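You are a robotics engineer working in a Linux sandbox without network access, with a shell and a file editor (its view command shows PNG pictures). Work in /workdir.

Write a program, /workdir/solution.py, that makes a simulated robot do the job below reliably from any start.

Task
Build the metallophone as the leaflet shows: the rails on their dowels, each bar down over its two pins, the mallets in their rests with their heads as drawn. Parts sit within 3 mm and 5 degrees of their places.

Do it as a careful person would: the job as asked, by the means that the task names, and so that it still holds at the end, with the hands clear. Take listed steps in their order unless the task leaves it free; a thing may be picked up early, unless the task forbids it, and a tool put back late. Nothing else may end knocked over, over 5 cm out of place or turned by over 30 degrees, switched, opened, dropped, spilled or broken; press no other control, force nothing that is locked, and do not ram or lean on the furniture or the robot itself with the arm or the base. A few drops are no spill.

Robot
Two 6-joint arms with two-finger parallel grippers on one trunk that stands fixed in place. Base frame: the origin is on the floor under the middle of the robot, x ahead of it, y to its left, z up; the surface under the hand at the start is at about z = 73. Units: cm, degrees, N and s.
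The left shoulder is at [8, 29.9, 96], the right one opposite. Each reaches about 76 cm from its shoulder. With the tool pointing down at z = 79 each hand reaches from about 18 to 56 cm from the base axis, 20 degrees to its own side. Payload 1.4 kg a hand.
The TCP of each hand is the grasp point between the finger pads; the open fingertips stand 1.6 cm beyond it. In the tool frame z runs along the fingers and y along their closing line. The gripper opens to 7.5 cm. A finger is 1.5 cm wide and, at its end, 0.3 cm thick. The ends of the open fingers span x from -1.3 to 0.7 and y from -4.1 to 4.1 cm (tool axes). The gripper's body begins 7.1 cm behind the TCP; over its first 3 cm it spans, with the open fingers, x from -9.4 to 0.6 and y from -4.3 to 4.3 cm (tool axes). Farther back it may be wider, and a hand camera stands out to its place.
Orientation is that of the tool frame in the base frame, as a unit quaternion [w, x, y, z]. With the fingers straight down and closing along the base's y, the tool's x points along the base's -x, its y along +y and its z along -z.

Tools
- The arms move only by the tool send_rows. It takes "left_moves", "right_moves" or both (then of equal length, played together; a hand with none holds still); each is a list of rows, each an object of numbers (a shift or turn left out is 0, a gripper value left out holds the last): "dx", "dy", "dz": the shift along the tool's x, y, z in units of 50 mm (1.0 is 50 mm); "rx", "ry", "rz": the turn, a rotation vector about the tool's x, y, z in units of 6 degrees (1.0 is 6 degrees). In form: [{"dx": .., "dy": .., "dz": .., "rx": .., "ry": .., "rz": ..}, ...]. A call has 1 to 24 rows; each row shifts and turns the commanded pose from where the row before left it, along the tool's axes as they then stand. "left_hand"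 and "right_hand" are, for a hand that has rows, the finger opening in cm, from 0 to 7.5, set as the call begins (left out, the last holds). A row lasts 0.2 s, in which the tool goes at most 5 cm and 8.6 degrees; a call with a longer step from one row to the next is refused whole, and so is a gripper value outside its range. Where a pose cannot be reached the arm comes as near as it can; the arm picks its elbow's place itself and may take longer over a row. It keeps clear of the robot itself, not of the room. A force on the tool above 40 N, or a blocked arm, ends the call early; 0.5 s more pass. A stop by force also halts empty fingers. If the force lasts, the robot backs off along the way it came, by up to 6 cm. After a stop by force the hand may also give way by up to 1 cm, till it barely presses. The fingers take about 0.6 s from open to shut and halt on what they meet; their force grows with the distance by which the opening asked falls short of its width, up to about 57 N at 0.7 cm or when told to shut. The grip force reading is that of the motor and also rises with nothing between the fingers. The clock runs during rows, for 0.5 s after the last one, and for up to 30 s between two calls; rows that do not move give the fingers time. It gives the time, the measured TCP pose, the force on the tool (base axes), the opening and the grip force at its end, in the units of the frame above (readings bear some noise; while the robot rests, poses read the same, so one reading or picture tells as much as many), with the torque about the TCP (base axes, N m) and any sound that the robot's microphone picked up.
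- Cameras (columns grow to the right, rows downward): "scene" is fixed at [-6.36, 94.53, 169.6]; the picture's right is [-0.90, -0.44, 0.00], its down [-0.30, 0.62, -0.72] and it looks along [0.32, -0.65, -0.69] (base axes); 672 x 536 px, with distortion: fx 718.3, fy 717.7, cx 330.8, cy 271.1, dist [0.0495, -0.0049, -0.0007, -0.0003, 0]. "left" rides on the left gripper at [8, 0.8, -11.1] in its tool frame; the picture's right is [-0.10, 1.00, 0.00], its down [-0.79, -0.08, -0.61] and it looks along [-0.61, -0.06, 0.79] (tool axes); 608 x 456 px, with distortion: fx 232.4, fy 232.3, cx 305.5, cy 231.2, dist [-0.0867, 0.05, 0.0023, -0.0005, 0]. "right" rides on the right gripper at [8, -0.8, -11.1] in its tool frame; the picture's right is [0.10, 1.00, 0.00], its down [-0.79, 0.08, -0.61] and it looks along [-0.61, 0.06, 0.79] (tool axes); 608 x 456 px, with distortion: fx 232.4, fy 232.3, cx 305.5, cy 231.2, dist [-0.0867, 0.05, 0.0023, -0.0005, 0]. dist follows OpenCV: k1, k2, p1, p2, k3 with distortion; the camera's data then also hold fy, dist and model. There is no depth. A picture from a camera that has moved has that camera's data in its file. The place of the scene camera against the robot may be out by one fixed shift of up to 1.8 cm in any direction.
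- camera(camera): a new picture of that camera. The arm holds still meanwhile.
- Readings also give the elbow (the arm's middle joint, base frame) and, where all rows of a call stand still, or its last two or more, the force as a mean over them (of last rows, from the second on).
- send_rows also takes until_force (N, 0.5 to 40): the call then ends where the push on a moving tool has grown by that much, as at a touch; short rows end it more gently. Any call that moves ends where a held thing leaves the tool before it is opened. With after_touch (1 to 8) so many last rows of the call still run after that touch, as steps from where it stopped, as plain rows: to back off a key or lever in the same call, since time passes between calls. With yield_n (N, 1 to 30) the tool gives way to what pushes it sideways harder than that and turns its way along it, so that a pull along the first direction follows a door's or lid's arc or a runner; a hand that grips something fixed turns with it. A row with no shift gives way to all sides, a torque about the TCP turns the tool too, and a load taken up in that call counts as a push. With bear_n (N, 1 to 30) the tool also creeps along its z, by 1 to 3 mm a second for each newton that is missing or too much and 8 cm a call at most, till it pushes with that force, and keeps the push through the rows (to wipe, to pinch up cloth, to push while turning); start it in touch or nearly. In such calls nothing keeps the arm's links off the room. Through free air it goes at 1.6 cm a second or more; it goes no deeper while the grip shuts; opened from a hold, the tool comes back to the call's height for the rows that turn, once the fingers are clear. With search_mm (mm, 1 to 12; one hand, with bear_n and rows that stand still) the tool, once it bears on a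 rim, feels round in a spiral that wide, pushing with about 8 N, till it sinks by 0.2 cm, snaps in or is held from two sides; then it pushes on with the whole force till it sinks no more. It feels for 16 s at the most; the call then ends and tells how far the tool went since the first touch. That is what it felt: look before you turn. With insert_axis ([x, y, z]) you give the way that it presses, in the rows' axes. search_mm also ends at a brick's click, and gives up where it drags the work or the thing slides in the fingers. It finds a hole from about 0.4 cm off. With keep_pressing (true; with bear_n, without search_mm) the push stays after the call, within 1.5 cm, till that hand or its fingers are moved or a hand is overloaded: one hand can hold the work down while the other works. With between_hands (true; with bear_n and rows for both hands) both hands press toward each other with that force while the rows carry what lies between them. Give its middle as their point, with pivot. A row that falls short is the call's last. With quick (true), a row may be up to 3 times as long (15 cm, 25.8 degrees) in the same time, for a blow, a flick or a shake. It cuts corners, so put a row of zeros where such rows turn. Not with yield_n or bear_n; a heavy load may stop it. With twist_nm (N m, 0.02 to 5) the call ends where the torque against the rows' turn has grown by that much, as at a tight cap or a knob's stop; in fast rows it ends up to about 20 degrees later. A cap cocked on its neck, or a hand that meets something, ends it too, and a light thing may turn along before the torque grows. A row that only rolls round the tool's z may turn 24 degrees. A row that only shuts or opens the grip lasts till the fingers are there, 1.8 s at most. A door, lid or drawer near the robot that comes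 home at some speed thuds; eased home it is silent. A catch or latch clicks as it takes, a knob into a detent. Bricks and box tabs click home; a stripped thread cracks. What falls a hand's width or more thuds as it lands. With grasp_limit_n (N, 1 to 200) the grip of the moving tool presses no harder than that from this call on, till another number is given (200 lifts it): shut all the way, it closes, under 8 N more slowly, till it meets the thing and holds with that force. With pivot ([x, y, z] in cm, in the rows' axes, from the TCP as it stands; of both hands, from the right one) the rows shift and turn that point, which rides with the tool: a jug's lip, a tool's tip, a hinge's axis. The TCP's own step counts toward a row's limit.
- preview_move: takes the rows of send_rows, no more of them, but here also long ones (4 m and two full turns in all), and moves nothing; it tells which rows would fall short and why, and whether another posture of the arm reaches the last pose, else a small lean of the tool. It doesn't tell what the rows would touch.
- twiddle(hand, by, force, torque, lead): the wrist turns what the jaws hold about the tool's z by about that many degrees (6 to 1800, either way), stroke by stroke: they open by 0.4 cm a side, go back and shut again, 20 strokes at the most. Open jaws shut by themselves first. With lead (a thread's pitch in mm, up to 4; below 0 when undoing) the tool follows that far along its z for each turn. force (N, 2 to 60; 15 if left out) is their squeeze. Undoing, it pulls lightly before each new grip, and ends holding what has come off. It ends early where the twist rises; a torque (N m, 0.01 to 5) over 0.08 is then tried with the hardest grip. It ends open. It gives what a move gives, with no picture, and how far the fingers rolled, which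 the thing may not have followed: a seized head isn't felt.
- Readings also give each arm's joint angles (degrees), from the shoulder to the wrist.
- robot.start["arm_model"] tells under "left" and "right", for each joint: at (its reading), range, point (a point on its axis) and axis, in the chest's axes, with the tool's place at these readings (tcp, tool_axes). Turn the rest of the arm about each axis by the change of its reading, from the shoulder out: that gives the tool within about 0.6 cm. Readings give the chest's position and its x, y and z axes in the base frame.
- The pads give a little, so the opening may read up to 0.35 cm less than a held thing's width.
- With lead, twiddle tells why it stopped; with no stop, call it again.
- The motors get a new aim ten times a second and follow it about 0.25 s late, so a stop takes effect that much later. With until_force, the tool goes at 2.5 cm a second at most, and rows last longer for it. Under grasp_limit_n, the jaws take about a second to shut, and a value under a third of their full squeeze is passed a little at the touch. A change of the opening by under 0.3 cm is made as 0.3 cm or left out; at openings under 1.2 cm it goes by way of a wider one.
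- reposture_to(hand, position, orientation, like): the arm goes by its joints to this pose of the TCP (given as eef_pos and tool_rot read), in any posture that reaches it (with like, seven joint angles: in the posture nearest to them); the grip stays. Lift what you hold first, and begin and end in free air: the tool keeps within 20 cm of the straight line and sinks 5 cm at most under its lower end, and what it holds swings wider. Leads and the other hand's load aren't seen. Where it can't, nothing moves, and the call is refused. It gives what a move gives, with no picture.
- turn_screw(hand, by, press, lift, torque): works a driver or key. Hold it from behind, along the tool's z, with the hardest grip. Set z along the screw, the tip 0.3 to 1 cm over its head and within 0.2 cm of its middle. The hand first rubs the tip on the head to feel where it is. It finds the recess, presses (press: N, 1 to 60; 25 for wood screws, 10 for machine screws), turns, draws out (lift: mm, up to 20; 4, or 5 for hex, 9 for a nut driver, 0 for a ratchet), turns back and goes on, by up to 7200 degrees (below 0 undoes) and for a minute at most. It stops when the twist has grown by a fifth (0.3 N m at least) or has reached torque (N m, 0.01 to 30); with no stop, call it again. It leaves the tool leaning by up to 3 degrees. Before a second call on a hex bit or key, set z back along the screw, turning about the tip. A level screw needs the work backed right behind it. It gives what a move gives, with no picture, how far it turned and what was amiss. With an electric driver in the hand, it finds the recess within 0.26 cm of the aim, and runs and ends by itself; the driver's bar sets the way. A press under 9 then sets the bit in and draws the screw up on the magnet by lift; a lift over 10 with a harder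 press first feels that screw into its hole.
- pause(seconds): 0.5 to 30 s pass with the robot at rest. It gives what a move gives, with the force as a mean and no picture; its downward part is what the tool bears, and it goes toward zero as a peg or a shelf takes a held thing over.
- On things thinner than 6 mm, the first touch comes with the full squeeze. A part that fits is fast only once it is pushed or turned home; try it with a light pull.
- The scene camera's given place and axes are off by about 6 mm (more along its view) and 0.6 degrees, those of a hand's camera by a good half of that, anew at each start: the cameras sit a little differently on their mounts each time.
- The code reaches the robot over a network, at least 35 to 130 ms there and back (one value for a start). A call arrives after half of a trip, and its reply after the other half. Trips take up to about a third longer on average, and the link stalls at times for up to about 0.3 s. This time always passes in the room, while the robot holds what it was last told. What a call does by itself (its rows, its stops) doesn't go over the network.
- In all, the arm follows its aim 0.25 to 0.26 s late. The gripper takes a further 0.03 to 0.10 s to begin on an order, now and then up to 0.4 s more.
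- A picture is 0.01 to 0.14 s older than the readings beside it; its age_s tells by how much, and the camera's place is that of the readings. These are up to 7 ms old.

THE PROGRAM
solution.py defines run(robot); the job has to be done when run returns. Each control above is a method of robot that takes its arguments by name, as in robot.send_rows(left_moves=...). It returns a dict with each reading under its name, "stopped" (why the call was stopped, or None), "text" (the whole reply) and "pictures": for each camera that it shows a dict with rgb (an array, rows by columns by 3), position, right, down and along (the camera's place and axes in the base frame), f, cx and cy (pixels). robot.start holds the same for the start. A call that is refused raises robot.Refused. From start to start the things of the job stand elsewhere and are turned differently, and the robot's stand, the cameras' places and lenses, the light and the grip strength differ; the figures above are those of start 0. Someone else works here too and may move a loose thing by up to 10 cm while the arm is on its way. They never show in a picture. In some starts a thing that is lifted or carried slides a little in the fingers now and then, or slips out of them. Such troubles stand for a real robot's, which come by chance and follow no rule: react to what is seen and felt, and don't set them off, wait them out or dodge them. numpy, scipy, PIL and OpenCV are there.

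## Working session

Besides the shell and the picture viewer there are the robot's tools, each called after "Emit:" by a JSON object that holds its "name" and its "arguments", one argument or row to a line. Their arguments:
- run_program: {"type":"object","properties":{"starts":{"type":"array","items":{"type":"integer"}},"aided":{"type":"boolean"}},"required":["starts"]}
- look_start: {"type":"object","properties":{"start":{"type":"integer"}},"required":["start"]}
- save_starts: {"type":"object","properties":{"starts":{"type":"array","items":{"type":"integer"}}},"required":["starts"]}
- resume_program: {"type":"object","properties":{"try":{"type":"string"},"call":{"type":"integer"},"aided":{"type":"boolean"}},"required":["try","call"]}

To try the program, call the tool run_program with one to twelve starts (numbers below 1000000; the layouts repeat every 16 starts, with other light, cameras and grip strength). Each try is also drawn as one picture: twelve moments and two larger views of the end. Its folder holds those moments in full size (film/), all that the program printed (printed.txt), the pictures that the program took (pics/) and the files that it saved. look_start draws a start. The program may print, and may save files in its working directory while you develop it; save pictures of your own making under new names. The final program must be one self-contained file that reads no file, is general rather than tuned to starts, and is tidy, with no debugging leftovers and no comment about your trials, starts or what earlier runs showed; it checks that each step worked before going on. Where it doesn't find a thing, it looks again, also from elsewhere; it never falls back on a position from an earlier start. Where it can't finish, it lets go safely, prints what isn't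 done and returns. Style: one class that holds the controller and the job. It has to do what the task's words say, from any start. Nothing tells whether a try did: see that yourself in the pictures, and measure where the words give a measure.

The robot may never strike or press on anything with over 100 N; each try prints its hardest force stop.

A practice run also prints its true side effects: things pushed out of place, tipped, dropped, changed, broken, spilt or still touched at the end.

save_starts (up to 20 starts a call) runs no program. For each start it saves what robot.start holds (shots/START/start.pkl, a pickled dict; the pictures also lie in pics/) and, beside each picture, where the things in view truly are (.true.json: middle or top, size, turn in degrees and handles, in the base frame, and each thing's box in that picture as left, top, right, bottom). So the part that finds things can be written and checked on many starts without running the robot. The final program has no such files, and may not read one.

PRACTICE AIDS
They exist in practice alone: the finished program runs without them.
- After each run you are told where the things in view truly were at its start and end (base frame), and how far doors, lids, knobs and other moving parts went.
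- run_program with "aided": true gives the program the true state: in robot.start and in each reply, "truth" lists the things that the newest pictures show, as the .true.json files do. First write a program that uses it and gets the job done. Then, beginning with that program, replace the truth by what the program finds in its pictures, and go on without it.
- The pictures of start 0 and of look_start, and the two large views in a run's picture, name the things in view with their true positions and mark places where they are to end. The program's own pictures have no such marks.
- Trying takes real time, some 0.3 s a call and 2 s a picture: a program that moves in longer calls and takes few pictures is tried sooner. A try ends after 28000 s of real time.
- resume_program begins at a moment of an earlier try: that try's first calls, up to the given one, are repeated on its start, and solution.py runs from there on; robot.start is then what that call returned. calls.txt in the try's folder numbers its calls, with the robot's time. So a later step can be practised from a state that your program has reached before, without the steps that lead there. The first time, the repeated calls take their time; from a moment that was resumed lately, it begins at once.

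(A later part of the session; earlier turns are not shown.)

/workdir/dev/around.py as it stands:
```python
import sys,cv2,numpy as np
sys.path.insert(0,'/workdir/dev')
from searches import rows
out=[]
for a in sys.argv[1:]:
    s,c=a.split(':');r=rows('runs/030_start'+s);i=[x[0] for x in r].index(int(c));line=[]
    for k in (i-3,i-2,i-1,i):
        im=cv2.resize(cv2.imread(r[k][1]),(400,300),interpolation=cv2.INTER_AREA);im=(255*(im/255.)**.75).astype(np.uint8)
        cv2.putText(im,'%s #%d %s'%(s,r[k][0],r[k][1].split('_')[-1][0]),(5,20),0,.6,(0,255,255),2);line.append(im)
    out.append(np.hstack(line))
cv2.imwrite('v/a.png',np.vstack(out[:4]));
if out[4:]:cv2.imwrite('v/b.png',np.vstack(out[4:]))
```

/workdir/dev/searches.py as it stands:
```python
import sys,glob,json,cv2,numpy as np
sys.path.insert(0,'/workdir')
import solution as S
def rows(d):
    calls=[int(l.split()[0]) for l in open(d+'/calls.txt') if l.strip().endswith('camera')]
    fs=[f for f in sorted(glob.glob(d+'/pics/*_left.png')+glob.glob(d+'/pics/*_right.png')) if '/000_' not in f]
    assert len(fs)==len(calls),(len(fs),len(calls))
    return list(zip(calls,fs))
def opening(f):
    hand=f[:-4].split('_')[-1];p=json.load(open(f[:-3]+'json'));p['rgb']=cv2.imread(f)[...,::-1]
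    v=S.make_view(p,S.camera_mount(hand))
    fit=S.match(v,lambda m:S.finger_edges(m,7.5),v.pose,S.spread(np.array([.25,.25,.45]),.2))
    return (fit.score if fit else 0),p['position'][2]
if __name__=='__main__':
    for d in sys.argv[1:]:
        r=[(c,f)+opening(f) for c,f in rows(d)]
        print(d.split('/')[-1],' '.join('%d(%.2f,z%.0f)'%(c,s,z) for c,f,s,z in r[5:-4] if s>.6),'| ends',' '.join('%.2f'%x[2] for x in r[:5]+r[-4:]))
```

View /workdir/v/a.png

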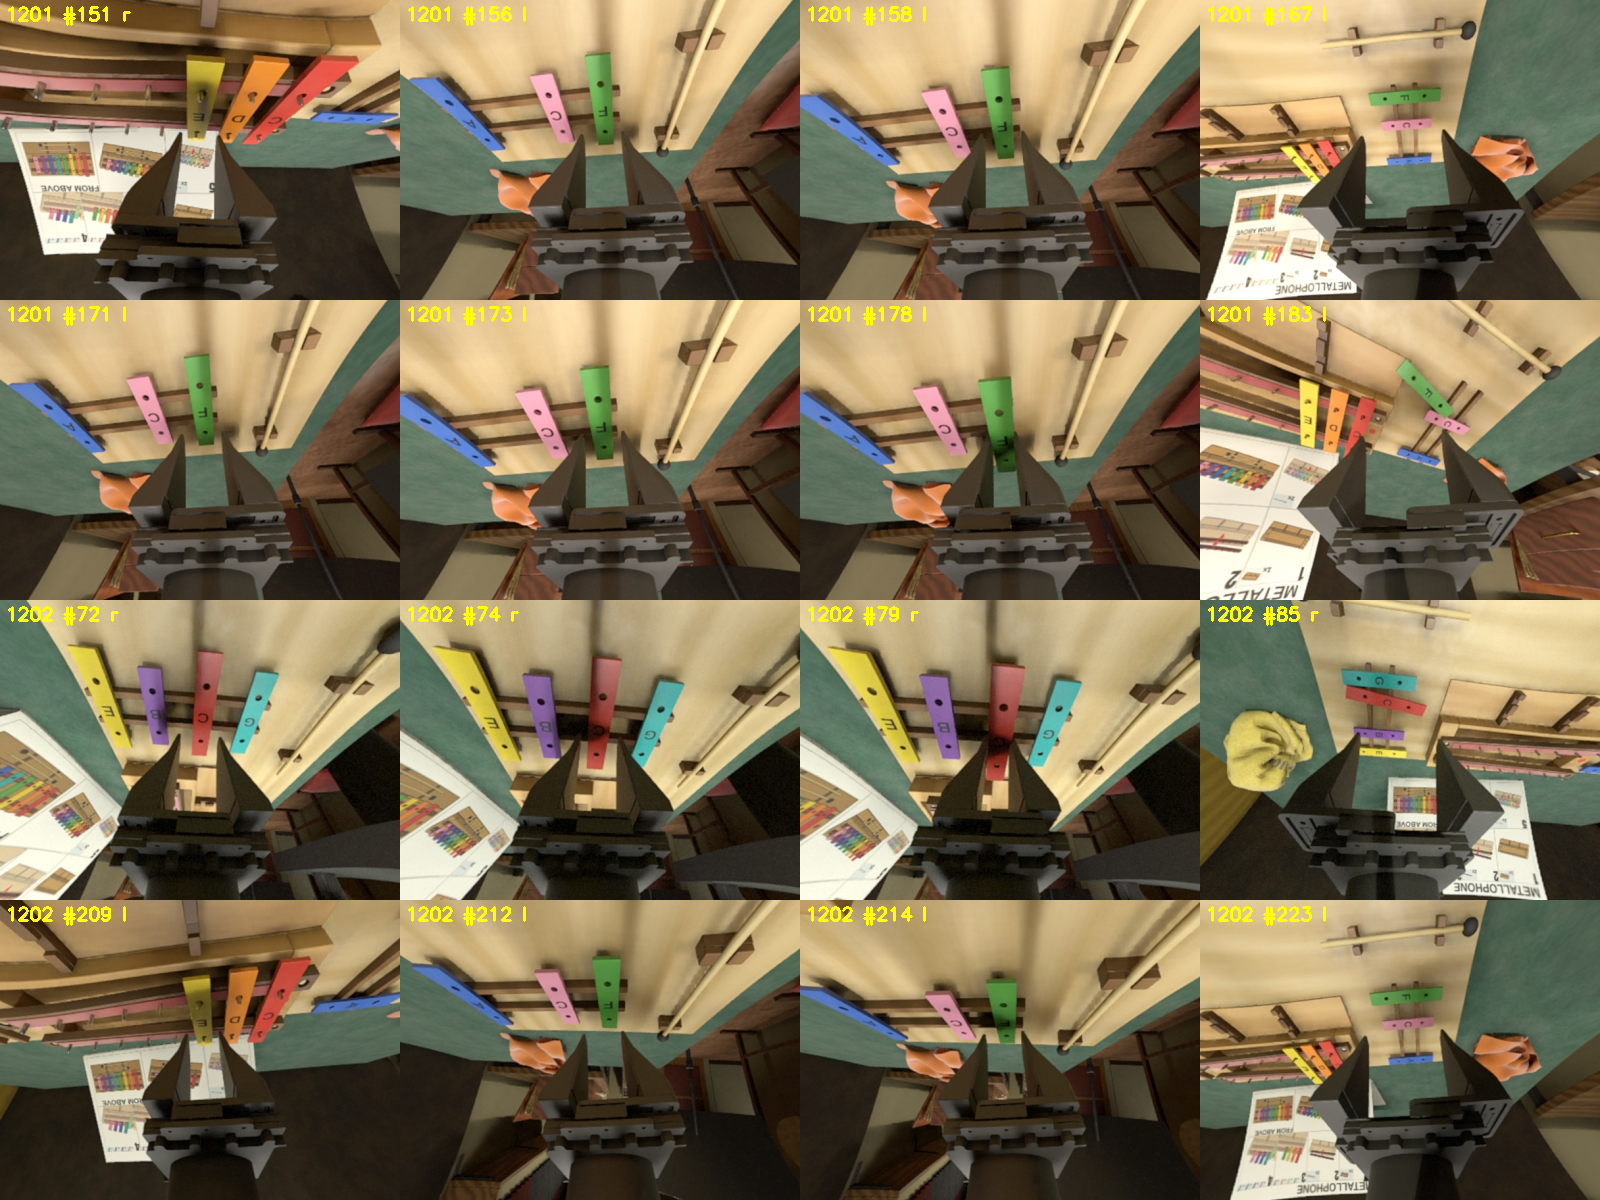

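View /workdir/v/b.png

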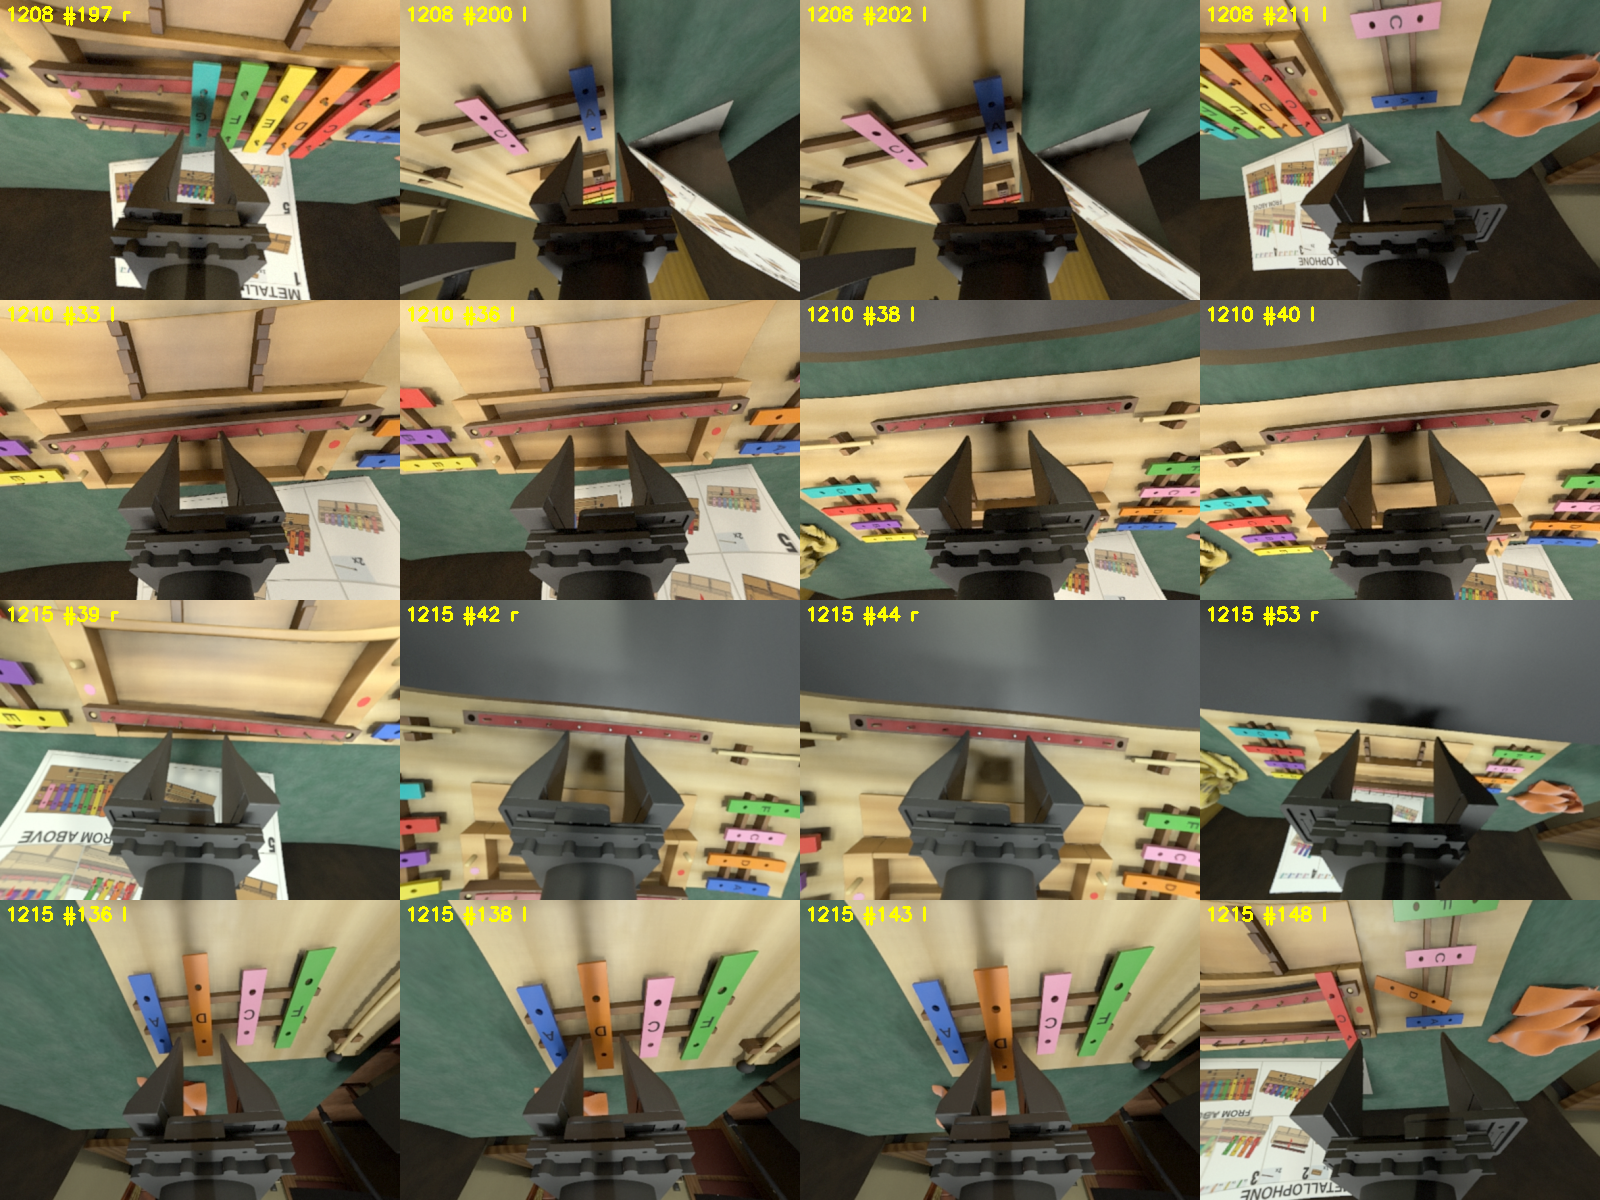

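Emit:
{"name": "run_program", "arguments": {
  "starts": [5123,5125,5129,5134,7203,7205,7209,7214,9122,9135,9128,9126]
}}

```text
start 5123: the program ran to its end; ended at 809 s after 405 calls; force stops 0; side effects: none; picture: runs/031_start5123/film.png
truly, at the start (base frame, cm): pin rail middle [38.7, 9.0, 75.3], turned -90.0 degrees; pin rail middle [33.5, 9.0, 75.3], turned -90.0 degrees; tone bar middle [49.4, -19.5, 75.3], turned 0.0 degrees; tone bar middle [54.8, 37.5, 75.3], turned 0.0 degrees; tone bar middle [60.2, -19.5, 75.3], turned 0.0 degrees; tone bar middle [44.0, 37.5, 75.3], turned 0.0 degrees; tone bar middle [44.0, -19.5, 75.3], turned 0.0 degrees; tone bar middle [60.2, 37.5, 75.3], turned 0.0 degrees; tone bar middle [54.8, -19.5, 75.3], turned 0.0 degrees; tone bar middle [49.4, 37.5, 75.3], turned 0.0 degrees; lesson mallet middle [35.4, 37.0, 75.4], turned 90.0 degrees; lesson mallet middle [35.4, -19.0, 75.4], turned -90.0 degrees; metallophone work board middle [46.5, 9.0, 74.4], turned -90.0 degrees; metallophone sound box middle [52.3, 9.0, 76.2], turned -90.0 degrees; orange record cloth middle [62.8, 61.3, 75.0], its own corners [[61.5, 60.5, 73.1], [55.5, 54.0, 73.6], [69.5, 55.0, 73.1], [67.0, 68.8, 73.1]], 29% lying open
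truly, at the end (base frame, cm): pin rail middle [58.7, 9.0, 78.7], turned -92.0 degrees; pin rail middle [52.4, 9.1, 78.7], turned -88.0 degrees; tone bar middle [55.5, 22.5, 79.1], turned -90.0 degrees; tone bar middle [55.7, 18.6, 79.1], turned -90.0 degrees; tone bar middle [55.7, 14.9, 79.1], turned -90.0 degrees; tone bar middle [55.7, 11.0, 79.1], turned -90.0 degrees; tone bar middle [55.5, 7.1, 79.1], turned -90.0 degrees; tone bar middle [55.6, 3.3, 79.1], turned -90.0 degrees; tone bar middle [55.6, -0.4, 79.1], turned -90.0 degrees; tone bar middle [55.6, -4.4, 79.1], turned -90.0 degrees; lesson mallet middle [47.4, 9.0, 76.2], turned 90.0 degrees; lesson mallet middle [44.6, 9.1, 76.2], turned -90.0 degrees; workbench lamp switch middle [25.8, -60.2, 63.3], turned to 7.0 degrees (shut -7.0, open 7.0); yellow choir t-shirt middle [63.0, -45.4, 76.3], its own corners (two of the hem, then the upper outer ends) [[56.4, -45.7, 73.1], [62.0, -45.9, 73.1], [65.8, -55.3, 73.1], [57.2, -37.6, 73.6]], the middle of its top edge [71.2, -46.0, 73.2], 20% lying open; metallophone work board middle [46.5, 9.0, 74.4], turned -90.0 degrees
truly, parts that move: workbench lamp switch turns from -7 (shut) to 7 (open) degrees: 7 at the start, 7 to 7 on the way, 7 at the end
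The metallophone is built.

start 5125: the program ran to its end; ended at 745 s after 390 calls; force stops 0; side effects: none; picture: runs/031_start5125/film.png
truly, at the start (base frame, cm): pin rail middle [38.7, -11.0, 75.3], turned -90.0 degrees; pin rail middle [33.5, -11.0, 75.3], turned -90.0 degrees; tone bar middle [49.4, -39.5, 75.3], turned 0.0 degrees; tone bar middle [54.8, 17.5, 75.3], turned 0.0 degrees; tone bar middle [60.2, -39.5, 75.3], turned 0.0 degrees; tone bar middle [44.0, 17.5, 75.3], turned 0.0 degrees; tone bar middle [44.0, -39.5, 75.3], turned 0.0 degrees; tone bar middle [60.2, 17.5, 75.3], turned 0.0 degrees; tone bar middle [54.8, -39.5, 75.3], turned 0.0 degrees; tone bar middle [49.4, 17.5, 75.3], turned 0.0 degrees; lesson mallet middle [35.4, 17.0, 75.4], turned 90.0 degrees; lesson mallet middle [35.4, -39.0, 75.4], turned -90.0 degrees; metallophone work board middle [46.5, -11.0, 74.4], turned -90.0 degrees; metallophone sound box middle [52.3, -11.0, 76.2], turned -90.0 degrees; orange record cloth middle [62.8, 41.3, 75.0], its own corners [[61.5, 40.5, 73.1], [55.5, 34.0, 73.6], [69.5, 35.0, 73.1], [67.0, 48.8, 73.1]], 29% lying open
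truly, at the end (base frame, cm): pin rail middle [58.6, -11.0, 78.7], turned -92.0 degrees; pin rail middle [52.3, -10.9, 78.7], turned -88.0 degrees; tone bar middle [55.5, 2.5, 79.1], turned -90.0 degrees; tone bar middle [55.6, -1.4, 79.1], turned -90.0 degrees; tone bar middle [55.5, -5.1, 79.1], turned -90.0 degrees; tone bar middle [55.5, -8.9, 79.1], turned -90.0 degrees; tone bar middle [55.6, -12.7, 79.1], turned -90.0 degrees; tone bar middle [55.5, -16.6, 79.1], turned -90.0 degrees; tone bar middle [55.5, -20.4, 79.1], turned -90.0 degrees; tone bar middle [55.5, -24.3, 79.1], turned -90.0 degrees; lesson mallet middle [47.4, -11.0, 76.2], turned 90.0 degrees; lesson mallet middle [44.6, -11.0, 76.2], turned -90.0 degrees; metallophone work board middle [46.5, -11.0, 74.4], turned -90.0 degrees; orange record cloth middle [62.8, 41.3, 75.0], its own corners [[61.5, 40.5, 73.1], [55.5, 34.0, 73.6], [69.5, 35.0, 73.1], [67.0, 48.8, 73.1]], 29% lying open
The metallophone is built.

start 5129: the program ran to its end; ended at 718 s after 377 calls; force stops 0; side effects: none; picture: runs/031_start5129/film.png
truly, at the start (base frame, cm): pin rail middle [33.7, -6.0, 75.3], turned -90.0 degrees; pin rail middle [28.5, -6.0, 75.3], turned -90.0 degrees; tone bar middle [44.4, -34.5, 75.3], turned 0.0 degrees; tone bar middle [49.8, 22.5, 75.3], turned 0.0 degrees; tone bar middle [55.2, -34.5, 75.3], turned 0.0 degrees; tone bar middle [39.0, 22.5, 75.3], turned 0.0 degrees; tone bar middle [39.0, -34.5, 75.3], turned 0.0 degrees; tone bar middle [55.2, 22.5, 75.3], turned 0.0 degrees; tone bar middle [49.8, -34.5, 75.3], turned 0.0 degrees; tone bar middle [44.4, 22.5, 75.3], turned 0.0 degrees; lesson mallet middle [30.4, 22.0, 75.4],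 turned 90.0 degrees; lesson mallet middle [30.4, -34.0, 75.4], turned -90.0 degrees; metallophone work board middle [41.5, -6.0, 74.4], turned -90.0 degrees; metallophone sound box middle [47.3, -6.0, 76.2], turned -90.0 degrees
truly, at the end (base frame, cm): pin rail middle [53.7, -6.0, 78.7], turned -92.0 degrees; pin rail middle [47.3, -6.0, 78.7], turned -88.0 degrees; tone bar middle [50.4, 7.5, 79.1], turned -90.0 degrees; tone bar middle [50.6, 3.7, 79.1], turned -90.0 degrees; tone bar middle [50.5, -0.1, 79.1], turned -90.0 degrees; tone bar middle [50.6, -4.0, 79.1], turned -90.0 degrees; tone bar middle [50.5, -7.8, 79.1], turned -90.0 degrees; tone bar middle [50.6, -11.6, 79.1], turned -90.0 degrees; tone bar middle [50.5, -15.6, 79.1], turned -90.0 degrees; tone bar middle [50.4, -19.3, 79.1], turned -90.0 degrees; lesson mallet middle [42.4, -5.9, 76.2], turned 90.0 degrees; lesson mallet middle [39.5, -5.9, 76.2], turned -90.0 degrees; orange record cloth middle [57.8, 46.3, 75.0], its own corners [[56.5, 45.5, 73.1], [50.5, 39.0, 73.6], [64.5, 40.0, 73.1], [62.0, 53.8, 73.1]], 29% lying open; yellow choir t-shirt middle [58.0, -60.4, 76.3], its own corners (two of the hem, then the upper outer ends) [[51.4, -60.7, 73.1], [57.0, -60.9, 73.1], [60.8, -70.3, 73.1], [52.2, -52.6, 73.6]], the middle of its top edge [66.2, -61.0, 73.2], 20% lying open; metallophone work board middle [41.5, -6.0, 74.4], turned -90.0 degrees
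The metallophone is built.

start 5134: the program ran to its end; ended at 711 s after 371 calls; force stops 0; side effects: none; picture: runs/031_start5134/film.png
truly, at the start (base frame, cm): pin rail middle [33.7, 4.0, 75.3], turned -90.0 degrees; pin rail middle [28.5, 4.0, 75.3], turned -90.0 degrees; tone bar middle [44.4, -24.5, 75.3], turned 0.0 degrees; tone bar middle [49.8, 32.5, 75.3], turned 0.0 degrees; tone bar middle [55.2, -24.5, 75.3], turned 0.0 degrees; tone bar middle [39.0, 32.5, 75.3], turned 0.0 degrees; tone bar middle [39.0, -24.5, 75.3], turned 0.0 degrees; tone bar middle [55.2, 32.5, 75.3], turned 0.0 degrees; tone bar middle [49.8, -24.5, 75.3], turned 0.0 degrees; tone bar middle [44.4, 32.5, 75.3], turned 0.0 degrees; lesson mallet middle [30.4, 32.0, 75.4], turned 90.0 degrees; lesson mallet middle [30.4, -24.0, 75.4], turned -90.0 degrees; metallophone work board middle [41.5, 4.0, 74.4], turned -90.0 degrees; metallophone sound box middle [47.3, 4.0, 76.2], turned -90.0 degrees
truly, at the end (base frame, cm): pin rail middle [53.7, 4.0, 78.7], turned -92.0 degrees; pin rail middle [47.4, 4.0, 78.7], turned -88.0 degrees; tone bar middle [50.5, 17.4, 79.1], turned -90.0 degrees; tone bar middle [50.5, 13.7, 79.1], turned -90.0 degrees; tone bar middle [50.7, 9.9, 79.1], turned -90.0 degrees; tone bar middle [50.6, 6.0, 79.1], turned -90.0 degrees; tone bar middle [50.6, 2.2, 79.1], turned -90.0 degrees; tone bar middle [50.6, -1.7, 79.1], turned -90.0 degrees; tone bar middle [50.5, -5.5, 79.1], turned -90.0 degrees; tone bar middle [50.7, -9.4, 79.1], turned -90.0 degrees; lesson mallet middle [42.4, 4.1, 76.2], turned 90.0 degrees; lesson mallet middle [39.5, 4.0, 76.2], turned -90.0 degrees; yellow choir t-shirt middle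 [58.0, -50.4, 76.3], its own corners (two of the hem, then the upper outer ends) [[51.4, -50.7, 73.1], [57.0, -50.9, 73.1], [60.8, -60.3, 73.1], [52.2, -42.6, 73.6]], the middle of its top edge [66.2, -51.0, 73.2], 20% lying open; orange record cloth middle [57.8, 56.3, 75.0], its own corners [[56.5, 55.5, 73.1], [50.5, 49.0, 73.6], [64.5, 50.0, 73.1], [62.0, 63.8, 73.1]], 29% lying open; workbench lamp switch middle [20.8, -65.2, 63.3], turned to 7.0 degrees (shut -7.0, open 7.0)
truly, parts that move: workbench lamp switch turns from -7 (shut) to 7 (open) degrees: 7 at the start, 7 to 7 on the way, 7 at the end
The metallophone is built.

start 7203: the program ran to its end; ended at 830 s after 411 calls; force stops 0; side effects: none; picture: runs/031_start7203/film.png
truly, at the start (base frame, cm): pin rail middle [38.7, 9.0, 75.3], turned -90.0 degrees; pin rail middle [33.5, 9.0, 75.3], turned -90.0 degrees; tone bar middle [49.4, -19.5, 75.3], turned 0.0 degrees; tone bar middle [54.8, 37.5, 75.3], turned 0.0 degrees; tone bar middle [60.2, -19.5, 75.3], turned 0.0 degrees; tone bar middle [44.0, 37.5, 75.3], turned 0.0 degrees; tone bar middle [44.0, -19.5, 75.3], turned 0.0 degrees; tone bar middle [60.2, 37.5, 75.3], turned 0.0 degrees; tone bar middle [54.8, -19.5, 75.3], turned 0.0 degrees; tone bar middle [49.4, 37.5, 75.3], turned 0.0 degrees; lesson mallet middle [35.4, 37.0, 75.4], turned 90.0 degrees; lesson mallet middle [35.4, -19.0, 75.4], turned -90.0 degrees; metallophone work board middle [46.5, 9.0, 74.4], turned -90.0 degrees; metallophone sound box middle [52.3, 9.0, 76.2], turned -90.0 degrees
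truly, at the end (base frame, cm): pin rail middle [58.7, 9.0, 78.7], turned -92.0 degrees; pin rail middle [52.3, 9.0, 78.7], turned -88.0 degrees; tone bar middle [55.5, 22.5, 79.1], turned -90.0 degrees; tone bar middle [55.6, 18.7, 79.1], turned -90.0 degrees; tone bar middle [55.6, 14.9, 79.1], turned -90.0 degrees; tone bar middle [55.7, 11.0, 79.1], turned -89.0 degrees; tone bar middle [55.5, 7.2, 79.1], turned -89.0 degrees; tone bar middle [55.7, 3.3, 79.1], turned -89.0 degrees; tone bar middle [55.6, -0.6, 79.1], turned -89.0 degrees; tone bar middle [55.6, -4.3, 79.1], turned -90.0 degrees; lesson mallet middle [47.4, 9.0, 76.2], turned 90.0 degrees; lesson mallet middle [44.6, 9.1, 76.2], turned -90.0 degrees; workbench lamp switch middle [25.8, -60.2, 63.3], turned to 7.0 degrees (shut -7.0, open 7.0); yellow choir t-shirt middle [63.0, -45.4, 76.3], its own corners (two of the hem, then the upper outer ends) [[56.4, -45.7, 73.1], [62.0, -45.9, 73.1], [65.8, -55.3, 73.1], [57.2, -37.6, 73.6]], the middle of its top edge [71.2, -46.0, 73.2], 20% lying open; metallophone work board middle [46.5, 9.0, 74.4], turned -90.0 degrees
truly, parts that move: workbench lamp switch turns from -7 (shut) to 7 (open) degrees: 7 at the start, 7 to 7 on the way, 7 at the end
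The metallophone is built.

start 7205: the program ran to its end; ended at 809 s after 414 calls; force stops 0; side effects: none; picture: runs/031_start7205/film.png
truly, at the start (base frame, cm): pin rail middle [38.7, -11.0, 75.3], turned -90.0 degrees; pin rail middle [33.5, -11.0, 75.3], turned -90.0 degrees; tone bar middle [49.4, -39.5, 75.3], turned 0.0 degrees; tone bar middle [54.8, 17.5, 75.3], turned 0.0 degrees; tone bar middle [60.2, -39.5, 75.3], turned 0.0 degrees; tone bar middle [44.0, 17.5, 75.3], turned 0.0 degrees; tone bar middle [44.0, -39.5, 75.3], turned 0.0 degrees; tone bar middle [60.2, 17.5, 75.3], turned 0.0 degrees; tone bar middle [54.8, -39.5, 75.3], turned 0.0 degrees; tone bar middle [49.4, 17.5, 75.3], turned 0.0 degrees; lesson mallet middle [35.4, 17.0, 75.4], turned 90.0 degrees; lesson mallet middle [35.4, -39.0, 75.4], turned -90.0 degrees; orange record cloth middle [62.8, 41.3, 75.0], its own corners [[61.5, 40.5, 73.1], [55.5, 34.0, 73.6], [69.5, 35.0, 73.1], [67.0, 48.8, 73.1]], 29% lying open
truly, at the end (base frame, cm): pin rail middle [58.7, -10.9, 78.7], turned -92.0 degrees; pin rail middle [52.3, -11.0, 78.7], turned -88.0 degrees; tone bar middle [55.5, 2.5, 79.1], turned -90.0 degrees; tone bar middle [55.5, -1.3, 79.1], turned -90.0 degrees; tone bar middle [55.5, -5.1, 79.1], turned -89.0 degrees; tone bar middle [55.5, -8.9, 79.1], turned -89.0 degrees; tone bar middle [55.5, -12.8, 79.1], turned -89.0 degrees; tone bar middle [55.6, -16.6, 79.1], turned -89.0 degrees; tone bar middle [55.5, -20.4, 79.1], turned -89.0 degrees; tone bar middle [55.6, -24.3, 79.1], turned -89.0 degrees; lesson mallet middle [47.4, -11.0, 76.2], turned 90.0 degrees; lesson mallet middle [44.6, -11.0, 76.2], turned -90.0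 degrees; metallophone work board middle [46.5, -11.0, 74.4], turned -90.0 degrees; orange record cloth middle [62.8, 41.3, 75.0], its own corners [[61.5, 40.5, 73.1], [55.5, 34.0, 73.6], [69.5, 35.0, 73.1], [67.0, 48.8, 73.1]], 29% lying open
truly, parts that move: workbench lamp switch turns from -7 (shut) to 7 (open) degrees: 7 at the start, 7 to 7 on the way, 7 at the end
The metallophone is built.

start 7209: the program ran to its end; ended at 707 s after 364 calls; force stops 0; side effects: none; picture: runs/031_start7209/film.png
truly, at the start (base frame, cm): pin rail middle [33.7, -6.0, 75.3], turned -90.0 degrees; pin rail middle [28.5, -6.0, 75.3], turned -90.0 degrees; tone bar middle [44.4, -34.5, 75.3], turned 0.0 degrees; tone bar middle [49.8, 22.5, 75.3], turned 0.0 degrees; tone bar middle [55.2, -34.5, 75.3], turned 0.0 degrees; tone bar middle [39.0, 22.5, 75.3], turned 0.0 degrees; tone bar middle [39.0, -34.5, 75.3], turned 0.0 degrees; tone bar middle [55.2, 22.5, 75.3], turned 0.0 degrees; tone bar middle [49.8, -34.5, 75.3], turned 0.0 degrees; tone bar middle [44.4, 22.5, 75.3], turned 0.0 degrees; lesson mallet middle [30.4, 22.0, 75.4], turned 90.0 degrees; lesson mallet middle [30.4, -34.0, 75.4], turned -90.0 degrees; metallophone work board middle [41.5, -6.0, 74.4], turned -90.0 degrees; metallophone sound box middle [47.3, -6.0, 76.2], turned -90.0 degrees; metallophone leaflet middle [70.7, -15.1, 86.3], turned -91.0 degrees
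truly, at the end (base frame, cm): pin rail middle [53.7, -5.9, 78.7], turned -92.0 degrees; pin rail middle [47.4, -5.9, 78.7], turned -88.0 degrees; tone bar middle [50.5, 7.5, 79.1], turned -90.0 degrees; tone bar middle [50.6, 3.7, 79.1], turned -90.0 degrees; tone bar middle [50.6, -0.1, 79.1], turned -90.0 degrees; tone bar middle [50.6, -3.9, 79.1], turned -90.0 degrees; tone bar middle [50.5, -7.8, 79.1], turned -90.0 degrees; tone bar middle [50.5, -11.6, 79.1], turned -90.0 degrees; tone bar middle [50.4, -15.5, 79.1], turned -90.0 degrees; tone bar middle [50.5, -19.4, 79.1], turned -90.0 degrees; lesson mallet middle [42.4, -5.9, 76.2], turned 90.0 degrees; lesson mallet middle [39.5, -5.9, 76.2], turned -90.0 degrees; orange record cloth middle [57.8, 46.3, 75.0], its own corners [[56.5, 45.5, 73.1], [50.5, 39.1, 73.6], [64.5, 40.0, 73.1], [62.0, 53.8, 73.1]], 29% lying open; yellow choir t-shirt middle [58.0, -60.4, 76.3], its own corners (two of the hem, then the upper outer ends) [[51.4, -60.7, 73.1], [57.1, -60.9, 73.1], [60.8, -70.2, 73.1], [52.3, -52.6, 73.6]], the middle of its top edge [66.2, -61.0, 73.2], 20% lying open; metallophone work board middle [41.5, -6.0, 74.4], turned -90.0 degrees
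The metallophone is built.

start 7214: the program ran to its end; ended at 733 s after 392 calls; force stops 0; side effects: none; picture: runs/031_start7214/film.png
truly, at the start (base frame, cm): pin rail middle [33.7, 4.0, 75.3], turned -90.0 degrees; pin rail middle [28.5, 4.0, 75.3], turned -90.0 degrees; tone bar middle [44.4, -24.5, 75.3], turned 0.0 degrees; tone bar middle [49.8, 32.5, 75.3], turned 0.0 degrees; tone bar middle [55.2, -24.5, 75.3], turned 0.0 degrees; tone bar middle [39.0, 32.5, 75.3], turned 0.0 degrees; tone bar middle [39.0, -24.5, 75.3], turned 0.0 degrees; tone bar middle [55.2, 32.5, 75.3], turned 0.0 degrees; tone bar middle [49.8, -24.5, 75.3], turned 0.0 degrees; tone bar middle [44.4, 32.5, 75.3], turned 0.0 degrees; lesson mallet middle [30.4, 32.0, 75.4], turned 90.0 degrees; lesson mallet middle [30.4, -24.0, 75.4], turned -90.0 degrees; metallophone work board middle [41.5, 4.0, 74.4], turned -90.0 degrees; metallophone sound box middle [47.3, 4.0, 76.2], turned -90.0 degrees; orange record cloth middle [57.8, 56.3, 75.0], its own corners [[56.5, 55.5, 73.1], [50.5, 49.0, 73.6], [64.5, 50.0, 73.1], [62.0, 63.8, 73.1]], 29% lying open
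truly, at the end (base frame, cm): pin rail middle [53.7, 4.0, 78.7], turned -92.0 degrees; pin rail middle [47.3, 4.0, 78.7], turned -87.0 degrees; tone bar middle [50.4, 17.4, 79.1], turned -90.0 degrees; tone bar middle [50.5, 13.7, 79.1], turned -90.0 degrees; tone bar middle [50.5, 9.8, 79.1], turned -90.0 degrees; tone bar middle [50.5, 6.1, 79.1], turned -90.0 degrees; tone bar middle [50.6, 2.2, 79.1], turned -90.0 degrees; tone bar middle [50.5, -1.7, 79.1], turned -90.0 degrees; tone bar middle [50.5, -5.5, 79.1], turned -90.0 degrees; tone bar middle [50.6, -9.3, 79.1], turned -90.0 degrees; lesson mallet middle [42.4, 4.1, 76.2], turned 90.0 degrees; lesson mallet middle [39.5, 4.1, 76.2], turned -90.0 degrees; yellow choir t-shirt middle [58.0, -50.4, 76.3], its own corners (two of the hem, then the upper outer ends) [[51.4, -50.7, 73.1], [57.0, -50.9, 73.1], [60.8, -60.3, 73.1], [52.2, -42.6, 73.6]], the middle of its top edge [66.2, -51.0, 73.2], 20% lying open; orange record cloth middle [57.8, 56.3, 75.0], its own corners [[56.5, 55.5, 73.1], [50.5, 49.0, 73.6], [64.5, 50.0, 73.1], [62.0, 63.8, 73.1]], 29% lying open; workbench lamp switch middle [20.8, -65.2, 63.3], turned to 7.0 degrees (shut -7.0, open 7.0)
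truly, parts that move: workbench lamp switch turns from -7 (shut) to 7 (open) degrees: 7 at the start, 7 to 7 on the way, 7 at the end
The metallophone is built.

start 9122: the program ran to its end; ended at 864 s after 426 calls; force stops 0; side effects: none; picture: runs/031_start9122/film.png
truly, at the start (base frame, cm): pin rail middle [43.7, 4.0, 75.3], turned -90.0 degrees; pin rail middle [38.5, 4.0, 75.3], turned -90.0 degrees; tone bar middle [54.4, -24.5, 75.3], turned 0.0 degrees; tone bar middle [59.8, 32.5, 75.3], turned 0.0 degrees; tone bar middle [65.2, -24.5, 75.3], turned 0.0 degrees; tone bar middle [49.0, 32.5, 75.3], turned 0.0 degrees; tone bar middle [49.0, -24.5, 75.3], turned 0.0 degrees; tone bar middle [65.2, 32.5, 75.3], turned 0.0 degrees; tone bar middle [59.8, -24.5, 75.3], turned 0.0 degrees; tone bar middle [54.4, 32.5, 75.3], turned 0.0 degrees; lesson mallet middle [40.4, 32.0, 75.4], turned 90.0 degrees; lesson mallet middle [40.4, -24.0, 75.4], turned -90.0 degrees; metallophone work board middle [51.5, 4.0, 74.4], turned -90.0 degrees; metallophone sound box middle [57.3, 4.0, 76.2], turned -90.0 degrees
truly, at the end (base frame, cm): pin rail middle [57.3, 4.0, 78.7], turned -88.0 degrees; pin rail middle [63.7, 4.0, 78.7], turned -93.0 degrees; tone bar middle [60.6, 17.5, 79.1], turned -90.0 degrees; tone bar middle [60.6, 13.6, 79.1], turned -90.0 degrees; tone bar middle [60.6, 9.9, 79.1], turned -90.0 degrees; tone bar middle [60.5, 6.0, 79.1], turned -90.0 degrees; tone bar middle [60.4, 2.2, 79.1], turned -90.0 degrees; tone bar middle [60.5, -1.6, 79.1], turned -90.0 degrees; tone bar middle [60.5, -5.5, 79.1], turned -90.0 degrees; tone bar middle [60.4, -9.4, 79.1], turned -90.0 degrees; lesson mallet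 middle [52.4, 4.1, 76.2], turned 90.0 degrees; lesson mallet middle [49.6, 4.1, 76.2], turned -90.0 degrees; workbench lamp switch middle [30.8, -65.2, 63.3], turned to 7.0 degrees (shut -7.0, open 7.0)
truly, parts that move: workbench lamp switch turns from -7 (shut) to 7 (open) degrees: 7 at the start, 7 to 7 on the way, 7 at the end
The metallophone is built.

start 9135: the program ran to its end; ended at 707 s after 381 calls; force stops 0; side effects: none; picture: runs/031_start9135/film.png
truly, at the start (base frame, cm): pin rail middle [23.7, -1.0, 75.3], turned -90.0 degrees; pin rail middle [18.5, -1.0, 75.3], turned -90.0 degrees; tone bar middle [34.4, -29.5, 75.3], turned 0.0 degrees; tone bar middle [39.8, 27.5, 75.3], turned 0.0 degrees; tone bar middle [45.2, -29.5, 75.3], turned 0.0 degrees; tone bar middle [29.0, 27.5, 75.3], turned 0.0 degrees; tone bar middle [29.0, -29.5, 75.3], turned 0.0 degrees; tone bar middle [45.2, 27.5, 75.3], turned 0.0 degrees; tone bar middle [39.8, -29.5, 75.3], turned 0.0 degrees; tone bar middle [34.4, 27.5, 75.3], turned 0.0 degrees; lesson mallet middle [20.4, 27.0, 75.4], turned 90.0 degrees; lesson mallet middle [20.4, -29.0, 75.4], turned -90.0 degrees; metallophone sound box middle [37.3, -1.0, 76.2], turned -90.0 degrees; metallophone work board middle [31.5, -1.0, 74.4], turned -90.0 degrees; metallophone leaflet middle [64.1, -11.0, 86.3], turned -96.0 degrees; orange record cloth middle [47.8, 51.3, 75.0], its own corners [[46.5, 50.5, 73.1], [40.5, 44.0, 73.6], [54.5, 45.0, 73.1], [52.0, 58.8, 73.1]], 29% lying open
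truly, at the end (base frame, cm): pin rail middle [43.7, -0.9, 78.7], turned -92.0 degrees; pin rail middle [37.4, -1.0, 78.7], turned -88.0 degrees; tone bar middle [40.5, 12.4, 79.1], turned -89.0 degrees; tone bar middle [40.6, 8.6, 79.1], turned -89.0 degrees; tone bar middle [40.4, 4.8, 79.1], turned -89.0 degrees; tone bar middle [40.6, 1.0, 79.1], turned -89.0 degrees; tone bar middle [40.5, -2.8, 79.1], turned -89.0 degrees; tone bar middle [40.6, -6.7, 79.1], turned -89.0 degrees; tone bar middle [40.6, -10.5, 79.1], turned -89.0 degrees; tone bar middle [40.5, -14.3, 79.1], turned -89.0 degrees; lesson mallet middle [32.3, -1.0, 76.2], turned 90.0 degrees; lesson mallet middle [29.5, -1.0, 76.2], turned -90.0 degrees; orange record cloth middle [47.8, 51.3, 75.0], its own corners [[46.5, 50.5, 73.1], [40.5, 44.0, 73.6], [54.5, 45.0, 73.1], [52.0, 58.8, 73.1]], 29% lying open; yellow choir t-shirt middle [48.0, -55.4, 76.3], its own corners (two of the hem, then the upper outer ends) [[41.4, -55.7, 73.1], [47.0, -55.9, 73.1], [50.8, -65.3, 73.1], [42.2, -47.6, 73.6]], the middle of its top edge [56.2, -56.0, 73.2], 20% lying open
The metallophone is built.

start 9128: the program ran to its end; ended at 734 s after 376 calls; force stops 0; side effects: none; picture: runs/031_start9128/film.png
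truly, at the start (base frame, cm): pin rail middle [38.7, -11.0, 75.3], turned -90.0 degrees; pin rail middle [33.5, -11.0, 75.3], turned -90.0 degrees; tone bar middle [49.4, -39.5, 75.3], turned 0.0 degrees; tone bar middle [54.8, 17.5, 75.3], turned 0.0 degrees; tone bar middle [60.2, -39.5, 75.3], turned 0.0 degrees; tone bar middle [44.0, 17.5, 75.3], turned 0.0 degrees; tone bar middle [44.0, -39.5, 75.3], turned 0.0 degrees; tone bar middle [60.2, 17.5, 75.3], turned 0.0 degrees; tone bar middle [54.8, -39.5, 75.3], turned 0.0 degrees; tone bar middle [49.4, 17.5, 75.3], turned 0.0 degrees; lesson mallet middle [35.4, 17.0, 75.4], turned 90.0 degrees; lesson mallet middle [35.4, -39.0, 75.4], turned -90.0 degrees; metallophone work board middle [46.5, -11.0, 74.4], turned -90.0 degrees; metallophone sound box middle [52.3, -11.0, 76.2], turned -90.0 degrees; orange record cloth middle [62.8, 41.3, 75.0], its own corners [[61.5, 40.5, 73.1], [55.5, 34.0, 73.6], [69.5, 35.0, 73.1], [67.0, 48.8, 73.1]], 29% lying open
truly, at the end (base frame, cm): pin rail middle [58.7, -10.9, 78.7], turned -93.0 degrees; pin rail middle [52.3, -10.9, 78.7], turned -88.0 degrees; tone bar middle [55.5, 2.5, 79.1], turned -90.0 degrees; tone bar middle [55.6, -1.3, 79.1], turned -90.0 degrees; tone bar middle [55.6, -5.1, 79.1], turned -90.0 degrees; tone bar middle [55.5, -8.9, 79.1], turned -90.0 degrees; tone bar middle [55.5, -12.7, 79.1], turned -90.0 degrees; tone bar middle [55.5, -16.6, 79.1], turned -90.0 degrees; tone bar middle [55.5, -20.5, 79.1], turned -90.0 degrees; tone bar middle [55.5, -24.3, 79.1], turned -90.0 degrees; lesson mallet middle [47.3, -11.0, 76.2], turned 90.0 degrees; lesson mallet middle [44.5, -10.9, 76.2], turned -90.0 degrees; metallophone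 work board middle [46.5, -11.0, 74.4], turned -90.0 degrees; orange record cloth middle [62.8, 41.3, 75.0], its own corners [[61.5, 40.5, 73.1], [55.5, 34.0, 73.6], [69.5, 35.0, 73.1], [67.0, 48.8, 73.1]], 29% lying open
The metallophone is built.

start 9126: the program ran to its end; ended at 932 s after 437 calls; force stops 0; side effects: none; picture: runs/031_start9126/film.png
truly, at the start (base frame, cm): pin rail middle [38.7, -1.0, 75.3], turned -90.0 degrees; pin rail middle [33.5, -1.0, 75.3], turned -90.0 degrees; tone bar middle [49.4, -29.5, 75.3], turned 0.0 degrees; tone bar middle [54.8, 27.5, 75.3], turned 0.0 degrees; tone bar middle [60.2, -29.5, 75.3], turned 0.0 degrees; tone bar middle [44.0, 27.5, 75.3], turned 0.0 degrees; tone bar middle [44.0, -29.5, 75.3], turned 0.0 degrees; tone bar middle [60.2, 27.5, 75.3], turned 0.0 degrees; tone bar middle [54.8, -29.5, 75.3], turned 0.0 degrees; tone bar middle [49.4, 27.5, 75.3], turned 0.0 degrees; lesson mallet middle [35.4, 27.0, 75.4], turned 90.0 degrees; lesson mallet middle [35.4, -29.0, 75.4], turned -90.0 degrees; metallophone work board middle [46.5, -1.0, 74.4], turned -90.0 degrees; metallophone sound box middle [52.3, -1.0, 76.2], turned -90.0 degrees
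truly, at the end (base frame, cm): pin rail middle [58.7, -0.9, 78.7], turned -92.0 degrees; pin rail middle [52.3, -0.9, 78.7], turned -88.0 degrees; tone bar middle [55.7, 12.5, 79.1], turned -90.0 degrees; tone bar middle [55.6, 8.6, 79.1], turned -90.0 degrees; tone bar middle [55.7, 4.9, 79.1], turned -90.0 degrees; tone bar middle [55.6, 1.0, 79.1], turned -90.0 degrees; tone bar middle [55.4, -2.8, 79.1], turned -89.0 degrees; tone bar middle [55.5, -6.6, 79.1], turned -89.0 degrees; tone bar middle [55.5, -10.4, 79.1], turned -89.0 degrees; tone bar middle [55.5, -14.3, 79.1], turned -90.0 degrees; lesson mallet middle [47.4, -0.9, 76.2], turned 90.0 degrees; lesson mallet middle [44.5, -0.9, 76.2], turned -90.0 degrees; orange record cloth middle [62.8, 51.3, 75.0], its own corners [[61.5, 50.5, 73.1], [55.5, 44.1, 73.6], [69.5, 45.0, 73.1], [67.0, 58.8, 73.1]], 29% lying open
The metallophone is built.
```

```bash
cd /workdir && cat > dev/measure031.py <<'E'
import numpy as np
T = {
5123:((46.5,9),"58.7 9.0 52.4 9.1|55.5 22.5 55.7 18.6 55.7 14.9 55.7 11.0 55.5 7.1 55.6 3.3 55.6 -0.4 55.6 -4.4|47.4 9.0 44.6 9.1"),
5125:((46.5,-11),"58.6 -11.0 52.3 -10.9|55.5 2.5 55.6 -1.4 55.5 -5.1 55.5 -8.9 55.6 -12.7 55.5 -16.6 55.5 -20.4 55.5 -24.3|47.4 -11.0 44.6 -11.0"),
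5129:((41.5,-6),"53.7 -6.0 47.3 -6.0|50.4 7.5 50.6 3.7 50.5 -0.1 50.6 -4.0 50.5 -7.8 50.6 -11.6 50.5 -15.6 50.4 -19.3|42.4 -5.9 39.5 -5.9"),
5134:((41.5,4),"53.7 4.0 47.4 4.0|50.5 17.4 50.5 13.7 50.7 9.9 50.6 6.0 50.6 2.2 50.6 -1.7 50.5 -5.5 50.7 -9.4|42.4 4.1 39.5 4.0"),
7203:((46.5,9),"58.7 9.0 52.3 9.0|55.5 22.5 55.6 18.7 55.6 14.9 55.7 11.0 55.5 7.2 55.7 3.3 55.6 -0.6 55.6 -4.3|47.4 9.0 44.6 9.1"),
7205:((46.5,-11),"58.7 -10.9 52.3 -11.0|55.5 2.5 55.5 -1.3 55.5 -5.1 55.5 -8.9 55.5 -12.8 55.6 -16.6 55.5 -20.4 55.6 -24.3|47.4 -11.0 44.6 -11.0"),
7209:((41.5,-6),"53.7 -5.9 47.4 -5.9|50.5 7.5 50.6 3.7 50.6 -0.1 50.6 -3.9 50.5 -7.8 50.5 -11.6 50.4 -15.5 50.5 -19.4|42.4 -5.9 39.5 -5.9"),
7214:((41.5,4),"53.7 4.0 47.3 4.0|50.4 17.4 50.5 13.7 50.5 9.8 50.5 6.1 50.6 2.2 50.5 -1.7 50.5 -5.5 50.6 -9.3|42.4 4.1 39.5 4.1"),
9122:((51.5,4),"63.7 4.0 57.3 4.0|60.6 17.5 60.6 13.6 60.6 9.9 60.5 6.0 60.4 2.2 60.5 -1.6 60.5 -5.5 60.4 -9.4|52.4 4.1 49.6 4.1"),
9135:((31.5,-1),"43.7 -0.9 37.4 -1.0|40.5 12.4 40.6 8.6 40.4 4.8 40.6 1.0 40.5 -2.8 40.6 -6.7 40.6 -10.5 40.5 -14.3|32.3 -1.0 29.5 -1.0"),
9128:((46.5,-11),"58.7 -10.9 52.3 -10.9|55.5 2.5 55.6 -1.3 55.6 -5.1 55.5 -8.9 55.5 -12.7 55.5 -16.6 55.5 -20.5 55.5 -24.3|47.3 -11.0 44.5 -10.9"),
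9126:((46.5,-1),"58.7 -0.9 52.3 -0.9|55.7 12.5 55.6 8.6 55.7 4.9 55.6 1.0 55.4 -2.8 55.5 -6.6 55.5 -10.4 55.5 -14.3|47.4 -0.9 44.5 -0.9"),
}
goal = np.array([(12.2,0),(5.8,0)]+[(9.0,(3.5-i)*3.854) for i in range(8)]+[(0.8,0),(-2,0)])
print({s:round(float(10*np.linalg.norm(np.array(t.replace('|',' ').split(),float).reshape(-1,2)-c-goal,axis=1).max()),1) for s,(c,t) in T.items()})
E
python dev/measure031.py; ls -d runs/031_* | xargs -P 4 -n 1 python dev/searches.py | sed 's/| ends.*//' | sort; md5sum solution.py runs/031_start9126/solution.py runs/030_start1200/solution.py
```

```text
{5123: 2.6, 5125: 2.5, 5129: 2.1, 5134: 2.3, 7203: 2.2, 7205: 2.4, 7209: 2.0, 7214: 2.1, 9122: 1.8, 9135: 1.9, 9128: 2.3, 9126: 2.3}
031_start5123 22(0.86,z99) 24(0.82,z99) 
031_start5125  
031_start5129  
031_start5134  
031_start7203 19(0.82,z99) 21(0.86,z99) 
031_start7205 132(0.81,z96) 
031_start7209  
031_start7214  
031_start9122  
031_start9126 167(0.86,z98) 169(0.78,z99) 
031_start9128  
031_start9135 28(0.83,z102) 30(0.85,z97) 
14986cb56d1ff0fc9af731614ceb2512  solution.py
14986cb56d1ff0fc9af731614ceb2512  runs/031_start9126/solution.py
14986cb56d1ff0fc9af731614ceb2512  runs/030_start1200/solution.py
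```

```bash
cd /workdir && sed -i 's#runs/030_start#runs/031_start#; s#(400,300)#(360,270)#; s#out\[:4\]#out[:5]#; /^if out\[4:\]/d' dev/around.py && python dev/around.py 5123:22 7203:19 7205:132 9126:167 9135:28
```

```text
(no output)
```

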